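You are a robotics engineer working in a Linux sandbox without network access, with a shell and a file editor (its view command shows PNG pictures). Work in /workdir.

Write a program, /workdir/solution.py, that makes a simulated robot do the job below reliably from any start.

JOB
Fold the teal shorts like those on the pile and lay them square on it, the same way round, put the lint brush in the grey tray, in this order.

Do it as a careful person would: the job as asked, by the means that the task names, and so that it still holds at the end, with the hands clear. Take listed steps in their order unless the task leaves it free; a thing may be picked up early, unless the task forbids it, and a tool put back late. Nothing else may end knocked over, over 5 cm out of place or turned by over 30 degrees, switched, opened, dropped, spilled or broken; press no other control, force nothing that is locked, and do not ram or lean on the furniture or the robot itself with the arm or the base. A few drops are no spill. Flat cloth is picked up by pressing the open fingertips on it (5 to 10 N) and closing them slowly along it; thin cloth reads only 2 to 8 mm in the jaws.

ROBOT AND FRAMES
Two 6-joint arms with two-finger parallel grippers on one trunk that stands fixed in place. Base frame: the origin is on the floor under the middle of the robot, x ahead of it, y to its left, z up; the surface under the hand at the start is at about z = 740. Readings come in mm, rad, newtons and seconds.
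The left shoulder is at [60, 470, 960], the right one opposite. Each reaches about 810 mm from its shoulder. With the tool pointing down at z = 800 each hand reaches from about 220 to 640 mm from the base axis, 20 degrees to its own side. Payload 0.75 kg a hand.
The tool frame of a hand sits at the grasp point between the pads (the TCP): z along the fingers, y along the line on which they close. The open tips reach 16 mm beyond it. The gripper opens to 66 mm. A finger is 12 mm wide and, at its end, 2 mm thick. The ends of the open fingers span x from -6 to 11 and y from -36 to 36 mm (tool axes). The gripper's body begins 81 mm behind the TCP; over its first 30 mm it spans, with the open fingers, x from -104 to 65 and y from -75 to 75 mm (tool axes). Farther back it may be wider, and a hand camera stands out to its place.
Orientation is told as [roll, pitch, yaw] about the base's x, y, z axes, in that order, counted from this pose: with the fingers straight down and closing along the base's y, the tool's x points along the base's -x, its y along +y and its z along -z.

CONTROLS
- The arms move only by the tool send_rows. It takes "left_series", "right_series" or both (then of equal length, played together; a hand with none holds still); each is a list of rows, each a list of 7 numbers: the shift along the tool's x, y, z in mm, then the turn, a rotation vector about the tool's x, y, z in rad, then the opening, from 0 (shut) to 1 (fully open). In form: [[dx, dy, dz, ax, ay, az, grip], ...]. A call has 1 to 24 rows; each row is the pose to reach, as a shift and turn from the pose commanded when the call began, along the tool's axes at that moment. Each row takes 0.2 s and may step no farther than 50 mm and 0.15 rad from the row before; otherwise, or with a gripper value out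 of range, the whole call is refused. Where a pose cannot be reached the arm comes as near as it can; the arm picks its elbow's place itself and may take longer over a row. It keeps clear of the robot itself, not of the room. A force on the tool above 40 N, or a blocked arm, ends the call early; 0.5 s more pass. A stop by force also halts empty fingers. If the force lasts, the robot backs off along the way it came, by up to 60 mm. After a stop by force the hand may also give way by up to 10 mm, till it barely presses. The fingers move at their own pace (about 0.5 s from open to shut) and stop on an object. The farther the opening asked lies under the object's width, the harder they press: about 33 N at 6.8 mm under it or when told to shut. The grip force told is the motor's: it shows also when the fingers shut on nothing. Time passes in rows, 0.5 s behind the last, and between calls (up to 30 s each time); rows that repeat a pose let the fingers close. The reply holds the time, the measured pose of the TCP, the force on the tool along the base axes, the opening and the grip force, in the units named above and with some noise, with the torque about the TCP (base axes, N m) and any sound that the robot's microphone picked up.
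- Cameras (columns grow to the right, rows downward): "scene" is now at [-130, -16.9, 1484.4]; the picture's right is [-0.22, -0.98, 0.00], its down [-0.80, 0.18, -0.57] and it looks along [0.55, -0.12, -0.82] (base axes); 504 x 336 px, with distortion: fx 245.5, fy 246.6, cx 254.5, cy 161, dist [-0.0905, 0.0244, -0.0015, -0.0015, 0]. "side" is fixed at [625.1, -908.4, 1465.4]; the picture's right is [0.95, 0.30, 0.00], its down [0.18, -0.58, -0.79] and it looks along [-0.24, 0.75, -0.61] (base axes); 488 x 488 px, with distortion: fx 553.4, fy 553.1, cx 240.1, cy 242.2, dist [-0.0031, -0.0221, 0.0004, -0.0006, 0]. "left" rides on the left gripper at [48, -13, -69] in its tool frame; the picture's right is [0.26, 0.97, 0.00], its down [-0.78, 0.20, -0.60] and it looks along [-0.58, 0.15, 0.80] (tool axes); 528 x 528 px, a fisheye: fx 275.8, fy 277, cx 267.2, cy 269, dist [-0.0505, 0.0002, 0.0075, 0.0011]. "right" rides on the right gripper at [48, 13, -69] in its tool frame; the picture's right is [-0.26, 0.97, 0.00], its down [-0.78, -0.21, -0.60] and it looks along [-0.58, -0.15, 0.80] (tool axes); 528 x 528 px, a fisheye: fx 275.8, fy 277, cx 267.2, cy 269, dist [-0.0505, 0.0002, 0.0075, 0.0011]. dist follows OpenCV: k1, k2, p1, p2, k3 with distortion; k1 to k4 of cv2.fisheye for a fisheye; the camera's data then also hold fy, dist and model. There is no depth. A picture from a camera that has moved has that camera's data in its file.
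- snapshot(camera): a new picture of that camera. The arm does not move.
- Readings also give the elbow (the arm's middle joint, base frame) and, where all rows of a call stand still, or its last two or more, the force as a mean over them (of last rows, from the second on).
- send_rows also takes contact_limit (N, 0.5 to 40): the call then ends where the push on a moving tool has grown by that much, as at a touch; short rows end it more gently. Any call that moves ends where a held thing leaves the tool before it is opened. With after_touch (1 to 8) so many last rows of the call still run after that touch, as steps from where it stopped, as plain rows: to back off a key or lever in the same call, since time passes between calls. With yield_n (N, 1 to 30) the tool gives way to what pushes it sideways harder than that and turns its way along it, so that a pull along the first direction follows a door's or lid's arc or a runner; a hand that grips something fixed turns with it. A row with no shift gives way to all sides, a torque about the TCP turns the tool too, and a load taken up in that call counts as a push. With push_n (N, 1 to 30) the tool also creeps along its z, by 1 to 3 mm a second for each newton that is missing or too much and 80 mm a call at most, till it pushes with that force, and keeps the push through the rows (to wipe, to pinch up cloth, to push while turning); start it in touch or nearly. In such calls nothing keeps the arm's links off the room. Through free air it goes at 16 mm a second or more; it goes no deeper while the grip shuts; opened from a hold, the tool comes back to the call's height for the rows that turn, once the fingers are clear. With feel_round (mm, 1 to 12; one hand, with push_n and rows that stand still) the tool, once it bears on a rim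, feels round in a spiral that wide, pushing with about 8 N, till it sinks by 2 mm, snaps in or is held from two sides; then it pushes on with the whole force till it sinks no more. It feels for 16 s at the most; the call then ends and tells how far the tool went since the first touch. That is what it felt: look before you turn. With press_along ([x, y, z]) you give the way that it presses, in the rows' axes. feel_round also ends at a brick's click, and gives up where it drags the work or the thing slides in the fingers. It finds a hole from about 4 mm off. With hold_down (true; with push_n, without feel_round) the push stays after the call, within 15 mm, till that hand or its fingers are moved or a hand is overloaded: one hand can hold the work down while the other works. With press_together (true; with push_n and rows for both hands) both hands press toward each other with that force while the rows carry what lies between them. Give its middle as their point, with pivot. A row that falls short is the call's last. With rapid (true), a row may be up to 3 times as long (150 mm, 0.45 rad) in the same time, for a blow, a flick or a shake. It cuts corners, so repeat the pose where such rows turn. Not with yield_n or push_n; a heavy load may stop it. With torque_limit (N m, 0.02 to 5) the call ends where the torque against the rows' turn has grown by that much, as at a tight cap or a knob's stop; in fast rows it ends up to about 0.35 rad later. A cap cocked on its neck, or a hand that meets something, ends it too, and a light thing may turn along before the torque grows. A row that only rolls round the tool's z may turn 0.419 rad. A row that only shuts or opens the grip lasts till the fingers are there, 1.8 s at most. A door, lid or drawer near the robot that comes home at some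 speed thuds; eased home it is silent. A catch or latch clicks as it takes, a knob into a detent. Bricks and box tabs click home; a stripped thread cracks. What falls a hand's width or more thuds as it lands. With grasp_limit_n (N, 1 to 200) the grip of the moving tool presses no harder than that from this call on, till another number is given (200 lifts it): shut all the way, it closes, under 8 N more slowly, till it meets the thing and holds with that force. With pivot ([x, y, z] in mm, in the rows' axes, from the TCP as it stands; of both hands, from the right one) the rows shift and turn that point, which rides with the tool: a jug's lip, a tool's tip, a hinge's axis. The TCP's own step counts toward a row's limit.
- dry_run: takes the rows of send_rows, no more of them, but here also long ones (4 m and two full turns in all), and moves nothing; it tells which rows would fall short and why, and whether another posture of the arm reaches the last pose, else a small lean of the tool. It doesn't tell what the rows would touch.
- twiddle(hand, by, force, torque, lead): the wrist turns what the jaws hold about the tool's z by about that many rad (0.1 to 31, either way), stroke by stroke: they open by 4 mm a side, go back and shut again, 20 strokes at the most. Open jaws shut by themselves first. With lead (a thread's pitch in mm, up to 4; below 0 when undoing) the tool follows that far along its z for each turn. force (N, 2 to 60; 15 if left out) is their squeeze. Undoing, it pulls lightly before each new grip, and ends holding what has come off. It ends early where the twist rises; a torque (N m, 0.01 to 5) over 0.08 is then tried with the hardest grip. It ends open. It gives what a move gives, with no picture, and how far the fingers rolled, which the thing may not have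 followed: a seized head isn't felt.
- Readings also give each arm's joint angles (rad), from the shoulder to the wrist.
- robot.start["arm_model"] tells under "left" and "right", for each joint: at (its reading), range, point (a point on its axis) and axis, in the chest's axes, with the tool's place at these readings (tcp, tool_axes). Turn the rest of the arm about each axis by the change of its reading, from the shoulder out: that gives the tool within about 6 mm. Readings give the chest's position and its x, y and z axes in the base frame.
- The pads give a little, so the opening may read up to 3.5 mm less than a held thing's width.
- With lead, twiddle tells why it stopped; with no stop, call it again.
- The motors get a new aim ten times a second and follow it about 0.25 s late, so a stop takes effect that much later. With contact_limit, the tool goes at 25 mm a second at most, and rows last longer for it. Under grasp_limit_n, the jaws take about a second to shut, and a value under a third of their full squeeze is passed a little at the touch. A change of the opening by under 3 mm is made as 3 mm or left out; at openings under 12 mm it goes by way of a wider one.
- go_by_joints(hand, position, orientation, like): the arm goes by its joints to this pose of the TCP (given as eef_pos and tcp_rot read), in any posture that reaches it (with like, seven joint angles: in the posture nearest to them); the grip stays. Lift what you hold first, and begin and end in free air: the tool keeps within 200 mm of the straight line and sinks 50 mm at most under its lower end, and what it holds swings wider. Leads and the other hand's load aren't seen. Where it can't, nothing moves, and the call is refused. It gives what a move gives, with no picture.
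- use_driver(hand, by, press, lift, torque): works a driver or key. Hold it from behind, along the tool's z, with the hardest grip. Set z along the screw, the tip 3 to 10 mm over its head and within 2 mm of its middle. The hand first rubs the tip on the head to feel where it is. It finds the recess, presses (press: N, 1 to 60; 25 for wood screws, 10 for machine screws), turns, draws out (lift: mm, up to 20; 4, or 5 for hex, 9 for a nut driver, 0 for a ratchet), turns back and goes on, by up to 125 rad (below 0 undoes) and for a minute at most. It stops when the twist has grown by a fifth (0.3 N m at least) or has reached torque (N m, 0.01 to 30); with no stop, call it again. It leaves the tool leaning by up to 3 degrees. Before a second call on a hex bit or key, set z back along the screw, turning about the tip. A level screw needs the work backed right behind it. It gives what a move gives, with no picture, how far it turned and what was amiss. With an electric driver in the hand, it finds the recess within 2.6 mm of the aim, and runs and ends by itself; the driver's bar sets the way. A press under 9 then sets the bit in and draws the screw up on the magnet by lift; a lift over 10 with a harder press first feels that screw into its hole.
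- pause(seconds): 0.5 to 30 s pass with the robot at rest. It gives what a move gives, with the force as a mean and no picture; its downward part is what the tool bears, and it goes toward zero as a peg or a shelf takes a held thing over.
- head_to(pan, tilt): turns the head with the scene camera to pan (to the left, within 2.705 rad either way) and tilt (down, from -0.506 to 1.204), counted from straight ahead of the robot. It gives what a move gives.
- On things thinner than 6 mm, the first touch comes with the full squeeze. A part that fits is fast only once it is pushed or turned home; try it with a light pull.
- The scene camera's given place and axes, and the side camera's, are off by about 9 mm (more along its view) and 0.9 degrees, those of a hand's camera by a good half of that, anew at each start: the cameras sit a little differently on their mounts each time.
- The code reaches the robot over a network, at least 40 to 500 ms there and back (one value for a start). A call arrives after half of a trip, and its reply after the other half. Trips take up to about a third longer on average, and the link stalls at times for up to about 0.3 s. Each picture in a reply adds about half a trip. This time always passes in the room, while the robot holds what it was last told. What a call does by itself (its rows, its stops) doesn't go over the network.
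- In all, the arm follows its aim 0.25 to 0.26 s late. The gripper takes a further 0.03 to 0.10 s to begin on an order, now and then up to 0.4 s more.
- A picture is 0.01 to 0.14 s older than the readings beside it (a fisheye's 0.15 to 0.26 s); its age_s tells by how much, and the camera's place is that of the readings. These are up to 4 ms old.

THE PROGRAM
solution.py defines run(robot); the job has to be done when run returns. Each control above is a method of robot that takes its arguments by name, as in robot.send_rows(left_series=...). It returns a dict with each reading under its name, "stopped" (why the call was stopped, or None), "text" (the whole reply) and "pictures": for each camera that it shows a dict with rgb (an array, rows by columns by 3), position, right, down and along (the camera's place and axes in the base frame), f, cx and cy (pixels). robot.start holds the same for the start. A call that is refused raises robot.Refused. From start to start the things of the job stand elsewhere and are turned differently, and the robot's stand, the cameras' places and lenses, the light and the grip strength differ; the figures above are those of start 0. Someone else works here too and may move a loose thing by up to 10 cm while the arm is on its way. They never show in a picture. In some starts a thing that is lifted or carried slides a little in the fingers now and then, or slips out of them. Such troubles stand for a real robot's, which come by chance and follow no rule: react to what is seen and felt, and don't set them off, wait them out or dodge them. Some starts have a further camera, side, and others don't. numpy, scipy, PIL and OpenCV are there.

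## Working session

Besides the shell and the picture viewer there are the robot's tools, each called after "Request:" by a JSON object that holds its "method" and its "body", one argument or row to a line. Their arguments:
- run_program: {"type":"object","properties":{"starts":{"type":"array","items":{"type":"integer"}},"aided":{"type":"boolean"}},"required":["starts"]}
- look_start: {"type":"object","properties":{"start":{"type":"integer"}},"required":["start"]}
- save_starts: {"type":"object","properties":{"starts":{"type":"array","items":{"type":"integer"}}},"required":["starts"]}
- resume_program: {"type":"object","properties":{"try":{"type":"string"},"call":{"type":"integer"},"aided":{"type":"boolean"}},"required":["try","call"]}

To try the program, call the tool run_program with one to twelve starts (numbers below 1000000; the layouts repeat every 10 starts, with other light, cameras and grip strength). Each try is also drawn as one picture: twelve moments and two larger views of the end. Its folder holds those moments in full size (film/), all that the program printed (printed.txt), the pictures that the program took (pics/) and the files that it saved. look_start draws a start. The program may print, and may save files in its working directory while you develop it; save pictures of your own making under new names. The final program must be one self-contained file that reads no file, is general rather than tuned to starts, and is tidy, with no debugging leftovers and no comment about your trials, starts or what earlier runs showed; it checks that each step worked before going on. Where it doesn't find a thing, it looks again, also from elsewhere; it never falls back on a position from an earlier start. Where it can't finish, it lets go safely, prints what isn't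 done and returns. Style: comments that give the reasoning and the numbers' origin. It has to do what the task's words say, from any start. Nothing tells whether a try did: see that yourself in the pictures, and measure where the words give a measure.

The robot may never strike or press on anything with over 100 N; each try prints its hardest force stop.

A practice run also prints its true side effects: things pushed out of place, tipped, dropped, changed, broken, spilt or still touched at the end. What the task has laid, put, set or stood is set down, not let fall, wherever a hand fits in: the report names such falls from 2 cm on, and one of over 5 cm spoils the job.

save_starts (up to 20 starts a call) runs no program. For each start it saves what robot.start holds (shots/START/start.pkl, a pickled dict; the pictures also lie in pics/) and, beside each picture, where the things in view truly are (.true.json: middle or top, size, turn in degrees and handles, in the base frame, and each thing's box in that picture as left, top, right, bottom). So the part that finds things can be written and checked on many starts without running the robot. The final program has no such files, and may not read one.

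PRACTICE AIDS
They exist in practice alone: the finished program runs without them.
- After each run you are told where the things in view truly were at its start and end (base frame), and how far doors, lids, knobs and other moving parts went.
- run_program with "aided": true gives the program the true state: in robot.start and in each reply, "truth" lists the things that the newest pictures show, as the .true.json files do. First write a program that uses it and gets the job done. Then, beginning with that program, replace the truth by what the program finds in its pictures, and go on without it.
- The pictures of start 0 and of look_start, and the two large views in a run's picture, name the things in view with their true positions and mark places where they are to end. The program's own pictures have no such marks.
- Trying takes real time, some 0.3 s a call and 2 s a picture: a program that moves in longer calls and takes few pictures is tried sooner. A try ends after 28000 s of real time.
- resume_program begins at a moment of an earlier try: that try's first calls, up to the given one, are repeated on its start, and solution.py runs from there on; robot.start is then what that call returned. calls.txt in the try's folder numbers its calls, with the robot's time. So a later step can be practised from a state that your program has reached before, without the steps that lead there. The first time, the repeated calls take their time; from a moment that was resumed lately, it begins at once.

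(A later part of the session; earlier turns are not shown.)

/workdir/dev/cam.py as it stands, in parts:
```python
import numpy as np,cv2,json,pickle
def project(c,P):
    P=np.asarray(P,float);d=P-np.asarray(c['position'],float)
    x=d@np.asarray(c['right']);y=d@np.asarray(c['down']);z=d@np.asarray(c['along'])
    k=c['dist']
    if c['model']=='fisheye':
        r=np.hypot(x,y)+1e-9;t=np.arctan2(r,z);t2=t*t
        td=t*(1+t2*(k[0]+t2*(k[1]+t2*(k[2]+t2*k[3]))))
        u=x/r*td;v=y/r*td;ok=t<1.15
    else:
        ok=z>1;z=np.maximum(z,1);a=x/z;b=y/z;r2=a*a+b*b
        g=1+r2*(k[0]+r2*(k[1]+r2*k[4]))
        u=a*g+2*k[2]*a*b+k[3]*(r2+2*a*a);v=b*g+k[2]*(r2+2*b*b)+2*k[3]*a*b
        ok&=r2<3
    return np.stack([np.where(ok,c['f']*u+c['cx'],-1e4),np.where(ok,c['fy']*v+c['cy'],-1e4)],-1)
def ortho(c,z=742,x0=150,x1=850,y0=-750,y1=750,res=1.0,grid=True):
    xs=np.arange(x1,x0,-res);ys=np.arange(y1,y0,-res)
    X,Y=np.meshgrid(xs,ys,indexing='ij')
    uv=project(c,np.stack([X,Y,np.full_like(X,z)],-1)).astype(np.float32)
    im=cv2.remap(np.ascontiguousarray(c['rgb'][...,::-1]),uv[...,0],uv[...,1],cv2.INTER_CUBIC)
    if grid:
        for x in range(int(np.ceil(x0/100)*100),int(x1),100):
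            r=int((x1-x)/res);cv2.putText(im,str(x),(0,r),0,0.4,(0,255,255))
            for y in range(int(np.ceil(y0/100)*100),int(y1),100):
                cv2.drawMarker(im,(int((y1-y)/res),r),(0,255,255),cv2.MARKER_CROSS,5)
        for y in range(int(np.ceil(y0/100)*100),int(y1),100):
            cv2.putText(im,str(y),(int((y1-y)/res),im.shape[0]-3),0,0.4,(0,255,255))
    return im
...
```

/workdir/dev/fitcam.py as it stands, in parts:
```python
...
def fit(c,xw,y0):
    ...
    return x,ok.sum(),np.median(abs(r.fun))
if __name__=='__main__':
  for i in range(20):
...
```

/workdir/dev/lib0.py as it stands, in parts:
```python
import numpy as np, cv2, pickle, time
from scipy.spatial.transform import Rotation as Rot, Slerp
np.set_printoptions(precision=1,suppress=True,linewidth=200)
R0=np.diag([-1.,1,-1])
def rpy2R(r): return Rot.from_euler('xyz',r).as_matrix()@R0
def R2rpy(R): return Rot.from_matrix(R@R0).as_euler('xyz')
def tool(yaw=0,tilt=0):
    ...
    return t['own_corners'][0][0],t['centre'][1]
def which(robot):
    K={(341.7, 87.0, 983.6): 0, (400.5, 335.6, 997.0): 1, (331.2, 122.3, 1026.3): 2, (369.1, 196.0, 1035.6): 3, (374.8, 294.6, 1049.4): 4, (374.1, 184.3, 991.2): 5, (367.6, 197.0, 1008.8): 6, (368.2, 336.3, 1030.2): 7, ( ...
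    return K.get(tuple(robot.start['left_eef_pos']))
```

```bash
cd /workdir; python3 - <<'E'
src=open('dev/lib0.py').read()
which=src[src.index('def which'):]
cam=open('dev/cam.py').read(); proj=cam[cam.index('def project'):cam.index('def ortho')]
fc=open('dev/fitcam.py').read(); fit=fc[fc.index('HALF='):fc.index("if __name__")]
lib='''import numpy as np, cv2, pickle, time
from scipy.spatial.transform import Rotation as Rot
from scipy.optimize import least_squares
from scipy.ndimage import map_coordinates
np.set_printoptions(precision=1,suppress=True,linewidth=200)
'''+proj+fit+which+'''
R0=np.diag([-1.,1,-1]);UP=np.array([0,0,1.])
SH={'left':np.array([60,470,960.]),'right':np.array([60,-470,960.])}
def rot(ax,deg): return Rot.from_euler(ax,deg,degrees=True).as_matrix()
def rpy2R(r): return Rot.from_euler('xyz',r).as_matrix()@R0
def tool(yaw=0,tilt=0,roll=0): return rot('z',yaw)@rot('y',-tilt)@rot('x',roll)@R0
def V(*a): return np.hstack(a).astype(float)
def wrist_d(h,tip,R): return np.linalg.norm(tip-216*R[:,2]-SH[h])
def lean(h,tip,yaw,mint=0,reach=588):
    tip=V(tip);d=(tip-SH[h])*[1,1,0];d/=np.linalg.norm(d);ax=np.cross(d,UP)
    for t in range(int(mint),100):
        R=Rot.from_rotvec(ax*np.radians(t)).as_matrix()@tool(yaw)
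        if wrist_d(h,tip,R)<reach: break
    return R
def tilted(h,tip,yaw,mint=0,reach=588):
    "lean about the closing axis only"
    for t in sorted(range(-80,81),key=abs):
        if abs(t)>=mint and wrist_d(h,V(tip),tool(yaw,t))<reach and (t>=0 or mint==0): return tool(yaw,t)
    print('UNREACHABLE',h,tip);return tool(yaw,45)
class Bot:
    "poses are those of the fingertips, in the true frame"
    def __init__(s,robot):
        s.r=robot;s.last=robot.start;s.truth=robot.start.get('truth');s.dR={};s.dp={};s.cmd={};s.g={};s.verbose=False
        nk=s.thing('teal shorts')['neck']
        for h in SH:
            c=robot.start['pictures'][h];x,n,e=fit(c,*nk[:2]);s.dR[h]=Rot.from_rotvec(np.radians(x[:3])).as_matrix()
            tip=s.rawtip(h);s.dp[h]=V(c['position'])+x[3:]+s.dR[h]@(tip-V(c['position']))-tip
            print('cal',h,x[:3],s.dp[h],n,round(e,2));s.dp[h][2]=0;s.dp[h]*=.7
            s.cmd[h]=[s.pos(h),s.rot(h)];s.g[h]=min(1,s.last[h+'_width']/66)
    def thing(s,n): return [t for t in s.truth if t['name']==n][-1]
    def rawtip(s,h): return V(s.last[h+'_eef_pos'])+16*rpy2R(s.last[h+'_tcp_rot'])[:,2]
    def pos(s,h): return s.rawtip(h)+s.dp[h]
    def rot(s,h): return s.dR[h]@rpy2R(s.last[h+'_tcp_rot'])
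    def force(s,h): return V(s.last[h+'_contact_force'])
    def log(s,tag=''):
        L=s.last
        for h in s.moved:
            print(f"[{L['t']:.1f}] {tag}",h[0],s.pos(h),'e',s.pos(h)-s.cmd[h][0],'F',s.force(h),'w',L[h+'_width'],L[h+'_finger_force'],L['stopped'] or '')
    def raw(s,h,p,R):
        Q=s.dR[h].T@R;return p-s.dp[h]-16*Q[:,2],Q
    def rows(s,paths,**kw):
        s.moved=list(paths);n=len(next(iter(paths.values())))
        for a in range(0,n,24):
            args={}
            for h,P in paths.items():
                p0,Q0=s.raw(h,*s.cmd[h]);args[h+'_series']=[]
                for p,R,g in P[a:a+24]:
                    p,Q=s.raw(h,p,R);args[h+'_series'].append([*map(float,Q0.T@(p-p0)),*map(float,Rot.from_matrix(Q0.T@Q).as_rotvec()),float(g)])
            s.last=s.r.send_rows(**args,**kw)
            if s.verbose: print(s.last['text'])
            for h,P in paths.items():
                p,R,g=P[a:a+24][-1];s.cmd[h]=[V(p),R];s.g[h]=g
                if s.last['stopped']: s.cmd[h]=[s.pos(h),s.rot(h)]
                elif 'push_n' in kw: s.cmd[h][0][2]=s.pos(h)[2]
            if s.last['stopped']: s.log('STOP');break
        return s.last
    def go(s,step=40,rstep=.13,n=1,kw={},**T):
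        T={h:(v if isinstance(v,list) else [v]) for h,v in T.items()}
        cur={h:(*s.cmd[h],s.g[h]) for h in T};paths={h:[] for h in T}
        for k in range(len(next(iter(T.values())))):
            nx={h:tuple(c if v is None else v for v,c in zip(T[h][k],cur[h])) for h in T};m=n
            for h in T:
                m=max(m,int(np.ceil(np.linalg.norm(V(nx[h][0])-cur[h][0])/step)),int(np.ceil(Rot.from_matrix(cur[h][1].T@nx[h][1]).magnitude()/rstep)))
            for h in T:
                rv=Rot.from_matrix(cur[h][1].T@nx[h][1]).as_rotvec()
                for i in range(1,m+1):
                    f=i/m;paths[h].append((cur[h][0]+f*(V(nx[h][0])-cur[h][0]),cur[h][1]@Rot.from_rotvec(f*rv).as_matrix(),cur[h][2]+f*(nx[h][2]-cur[h][2])))
                cur[h]=(V(nx[h][0]),nx[h][1],nx[h][2])
        return s.rows(paths,**kw)
    def settle(s,**T):
        "move so that the reading gets to T; cmd is re-based on it"
        s.go(**{h:(s.cmd[h][0]+V(p)-s.pos(h),None,None) for h,p in T.items()},n=2)
    def snap(s,*cams):
        for c in cams:
            s.last=s.r.snapshot(camera=c)
            for t in s.last.get('truth',[]):
                s.truth=[q for q in s.truth if (q['name'],q.get('foot_top_z'))!=(t['name'],t.get('foot_top_z'))]+[t]
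        t=s.thing('teal shorts');print('   truth',np.int32(t['own_corners']).tolist(),np.int32(t['neck']).tolist(),t['top_z'],t['lies_open'])
        return s.last['pictures'][cams[-1]]
    def corners(s):
        t=s.thing('teal shorts');return np.array(t['own_corners']+[t['neck']])
    def frame(s):
        "(u,v)->xy of the right half, from its corners"
        C=s.corners()[[1,2],:2];a=np.arctan2(*(C[1]-C[0])[::-1])-np.arctan2(119,479);R=rot('z',np.degrees(a))[:2,:2]
        o=C.mean(0)-R@[-240.5,-257.5];return (lambda u,v:o+R@[-u,v]),np.degrees(a)
    def pile(s):
        t=max((t for t in s.truth if t['name']=='folded teal shorts'),key=lambda t:t['centre'][2]);return V(t['centre'][:2]),t['yaw']+90
def pinch(b,op=36,force=7,z=742,tries=3,**T):
    "T: hand->(xy,R)"
    for k in range(tries):
        b.go(**{h:[(V(xy,z+60),R,op/66),(V(xy,z+16),None,None)] for h,(xy,R) in T.items()})
        b.settle(**{h:V(xy,z+8) for h,(xy,R) in T.items()})
        pa={'push_n':force,'press_along':list(map(float,next(iter(T.values()))[1].T@-UP))}
        b.go(**{h:(b.cmd[h][0]-UP*(b.pos(h)[2]-z+2),None,None) for h in T},n=3)
        for i in range(4):
            z0={h:b.pos(h)[2] for h in T}
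            b.go(**{h:(None,None,None) for h in T},n=4,kw=pa);b.log('press')
            if all(b.pos(h)[2]<z+7 and abs(b.pos(h)[2]-z0[h])<1 for h in T): break
        b.go(**{h:(None,None,0) for h in T},n=1,kw=pa);b.log('pinch')
        b.go(**{h:(b.cmd[h][0]+UP*30,None,None) for h in T},n=3)
        if min(b.pos(h)[2] for h in T)<z+12: b.go(**{h:(b.cmd[h][0]+UP*(z+25-b.pos(h)[2]),None,None) for h in T},n=2)
        b.log('up')
        for h in T: b.cmd[h][0][2]=b.pos(h)[2]+3
        T={h:v for h,v in T.items() if b.last[h+'_width']<1.2}
        if not T: return True
        print('MISSED',list(T));force+=2
    return False
def release(b,*H,op=.55,d=(0,0,70)):
    b.go(**{h:(None,None,op) for h in H})
    b.go(**{h:(b.cmd[h][0]+d,None,None) for h in H},step=25)
def park(b,*H):
    b.go(step=48,rstep=.149,**{h:((300,SH[h][1]*.96,984),tool(0),1) for h in H or SH})
'''
open('dev/lib1.py','w').write(lib)
E
cat > dev/e6.py <<'E'
def run(robot):
    b=Bot(robot);t0=time.time();key=which(robot)
    robot.head_to(pan=0,tilt=0.9);park(b,'right')
    F,a=b.frame();xh=F(480,0)[0];y0=F(0,0)[1]
    def path(h,pts,yaw,step=25,mint=0):
        b.go(step=step,**{h:[(p,lean(h,p,yaw,mint),None) for p in pts]});b.log('path');b.snap('side')
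    U,W=455,287
    if not pinch(b,left=(F(U,W),tool(0))): return
    if key in (1,4,7,8,14,17):
        H={1:815,4:860,7:900,8:860,14:940,17:815}[key];dx={1:30,4:30,7:30,8:70,14:30,17:0}[key]
        path('left',[V(F(U-dx/2,W-40),H-20),V(F(U-dx,100),H),V(F(U-dx,-100),H)],0)
        path('left',[V(F(U-dx/3,-W+50),(H+770)/2)],0)
        for i in range(2):
            F,a=b.frame();path('left',[V(F(U,-W+(15,-5)[i]),(780,758)[i])],0)
        F,a=b.frame();b.settle(left=V(F(U,-W-5),755));b.log('down')
        release(b,'left');park(b,'left');b.snap('side','scene')
    else:
        path('left',[V(F(U-15,W-40),790),V(F(U-30,100),810),V(F(U-15,20),790),V(F(U-10,-5),752)],0)
        release(b,'left');park(b,'left');b.snap('side','scene')
        C=b.corners()[0];yaw=90 if key in(0,2,3,5) else 0
        p=V(max(C[0]+32,255),F(U,0)[1]);off=p-C[:2];print('off',off)
        if yaw==0: p[0]=max(C[0]+22,240)
        if not pinch(b,right=(p,lean('right',V(p,742),yaw) if yaw else tool(0)),z=744): return
        b.snap('side');H=830 if key%2 else 870
        path('right',[V(p+[10,-60],H),V(p+[10,-170],H)],yaw)
        for i in range(2):
            path('right',[V(b.corners()[1][:2]+off+[0,(25,0)[i]],(785,757)[i])],yaw)
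        b.settle(right=V(b.corners()[1][:2]+off,754));b.log('down')
        release(b,'right');park(b,'right');b.snap('side','scene')
    # one-handed cross fold onto the pile
    F,a=b.frame();pc,pa=b.pile() if key else (V(584,-539),10)
    v=-140;p=F(278,v);op=36 if key%2 else 56
    if not pinch(b,right=(p,tilted('right',V(p,742),90+a)),z=746,op=op): return
    def P(x,z): return V(pc+rot('z',pa)[:2,:2]@[x,158+v],z)
    def G(q,t,yaw): return (q,rot('z',yaw)@rot('y',-t)@tool(90),None)
    b.go(step=25,right=(V(p+[10,0],880),lean('right',V(p,880),90+a),None));b.snap('side')
    q=V(p+[40,-60],1075);b.go(step=25,right=(q,lean('right',q,90+a),None));b.log('hang');b.snap('side','scene')
    b.go(step=25,right=G(P(150,1075),62,pa));b.log('over');b.snap('side')
    b.go(step=20,right=[G(P(140,1030),60,pa),G(P(70,950),50,pa)]);b.snap('side')
    b.go(step=20,right=[G(P(-40,860),45,pa),G(P(-115,795),40,pa),G(P(-130,785),40,pa)]);b.log('laid');b.snap('side')
    release(b,'right',d=(-40,0,50));park(b,'right');b.snap('side','scene')
    print(time.time()-t0)
E
cat dev/lib1.py dev/e6.py > solution.py; python3 -c "import solution"
```

```text
(no output)
```

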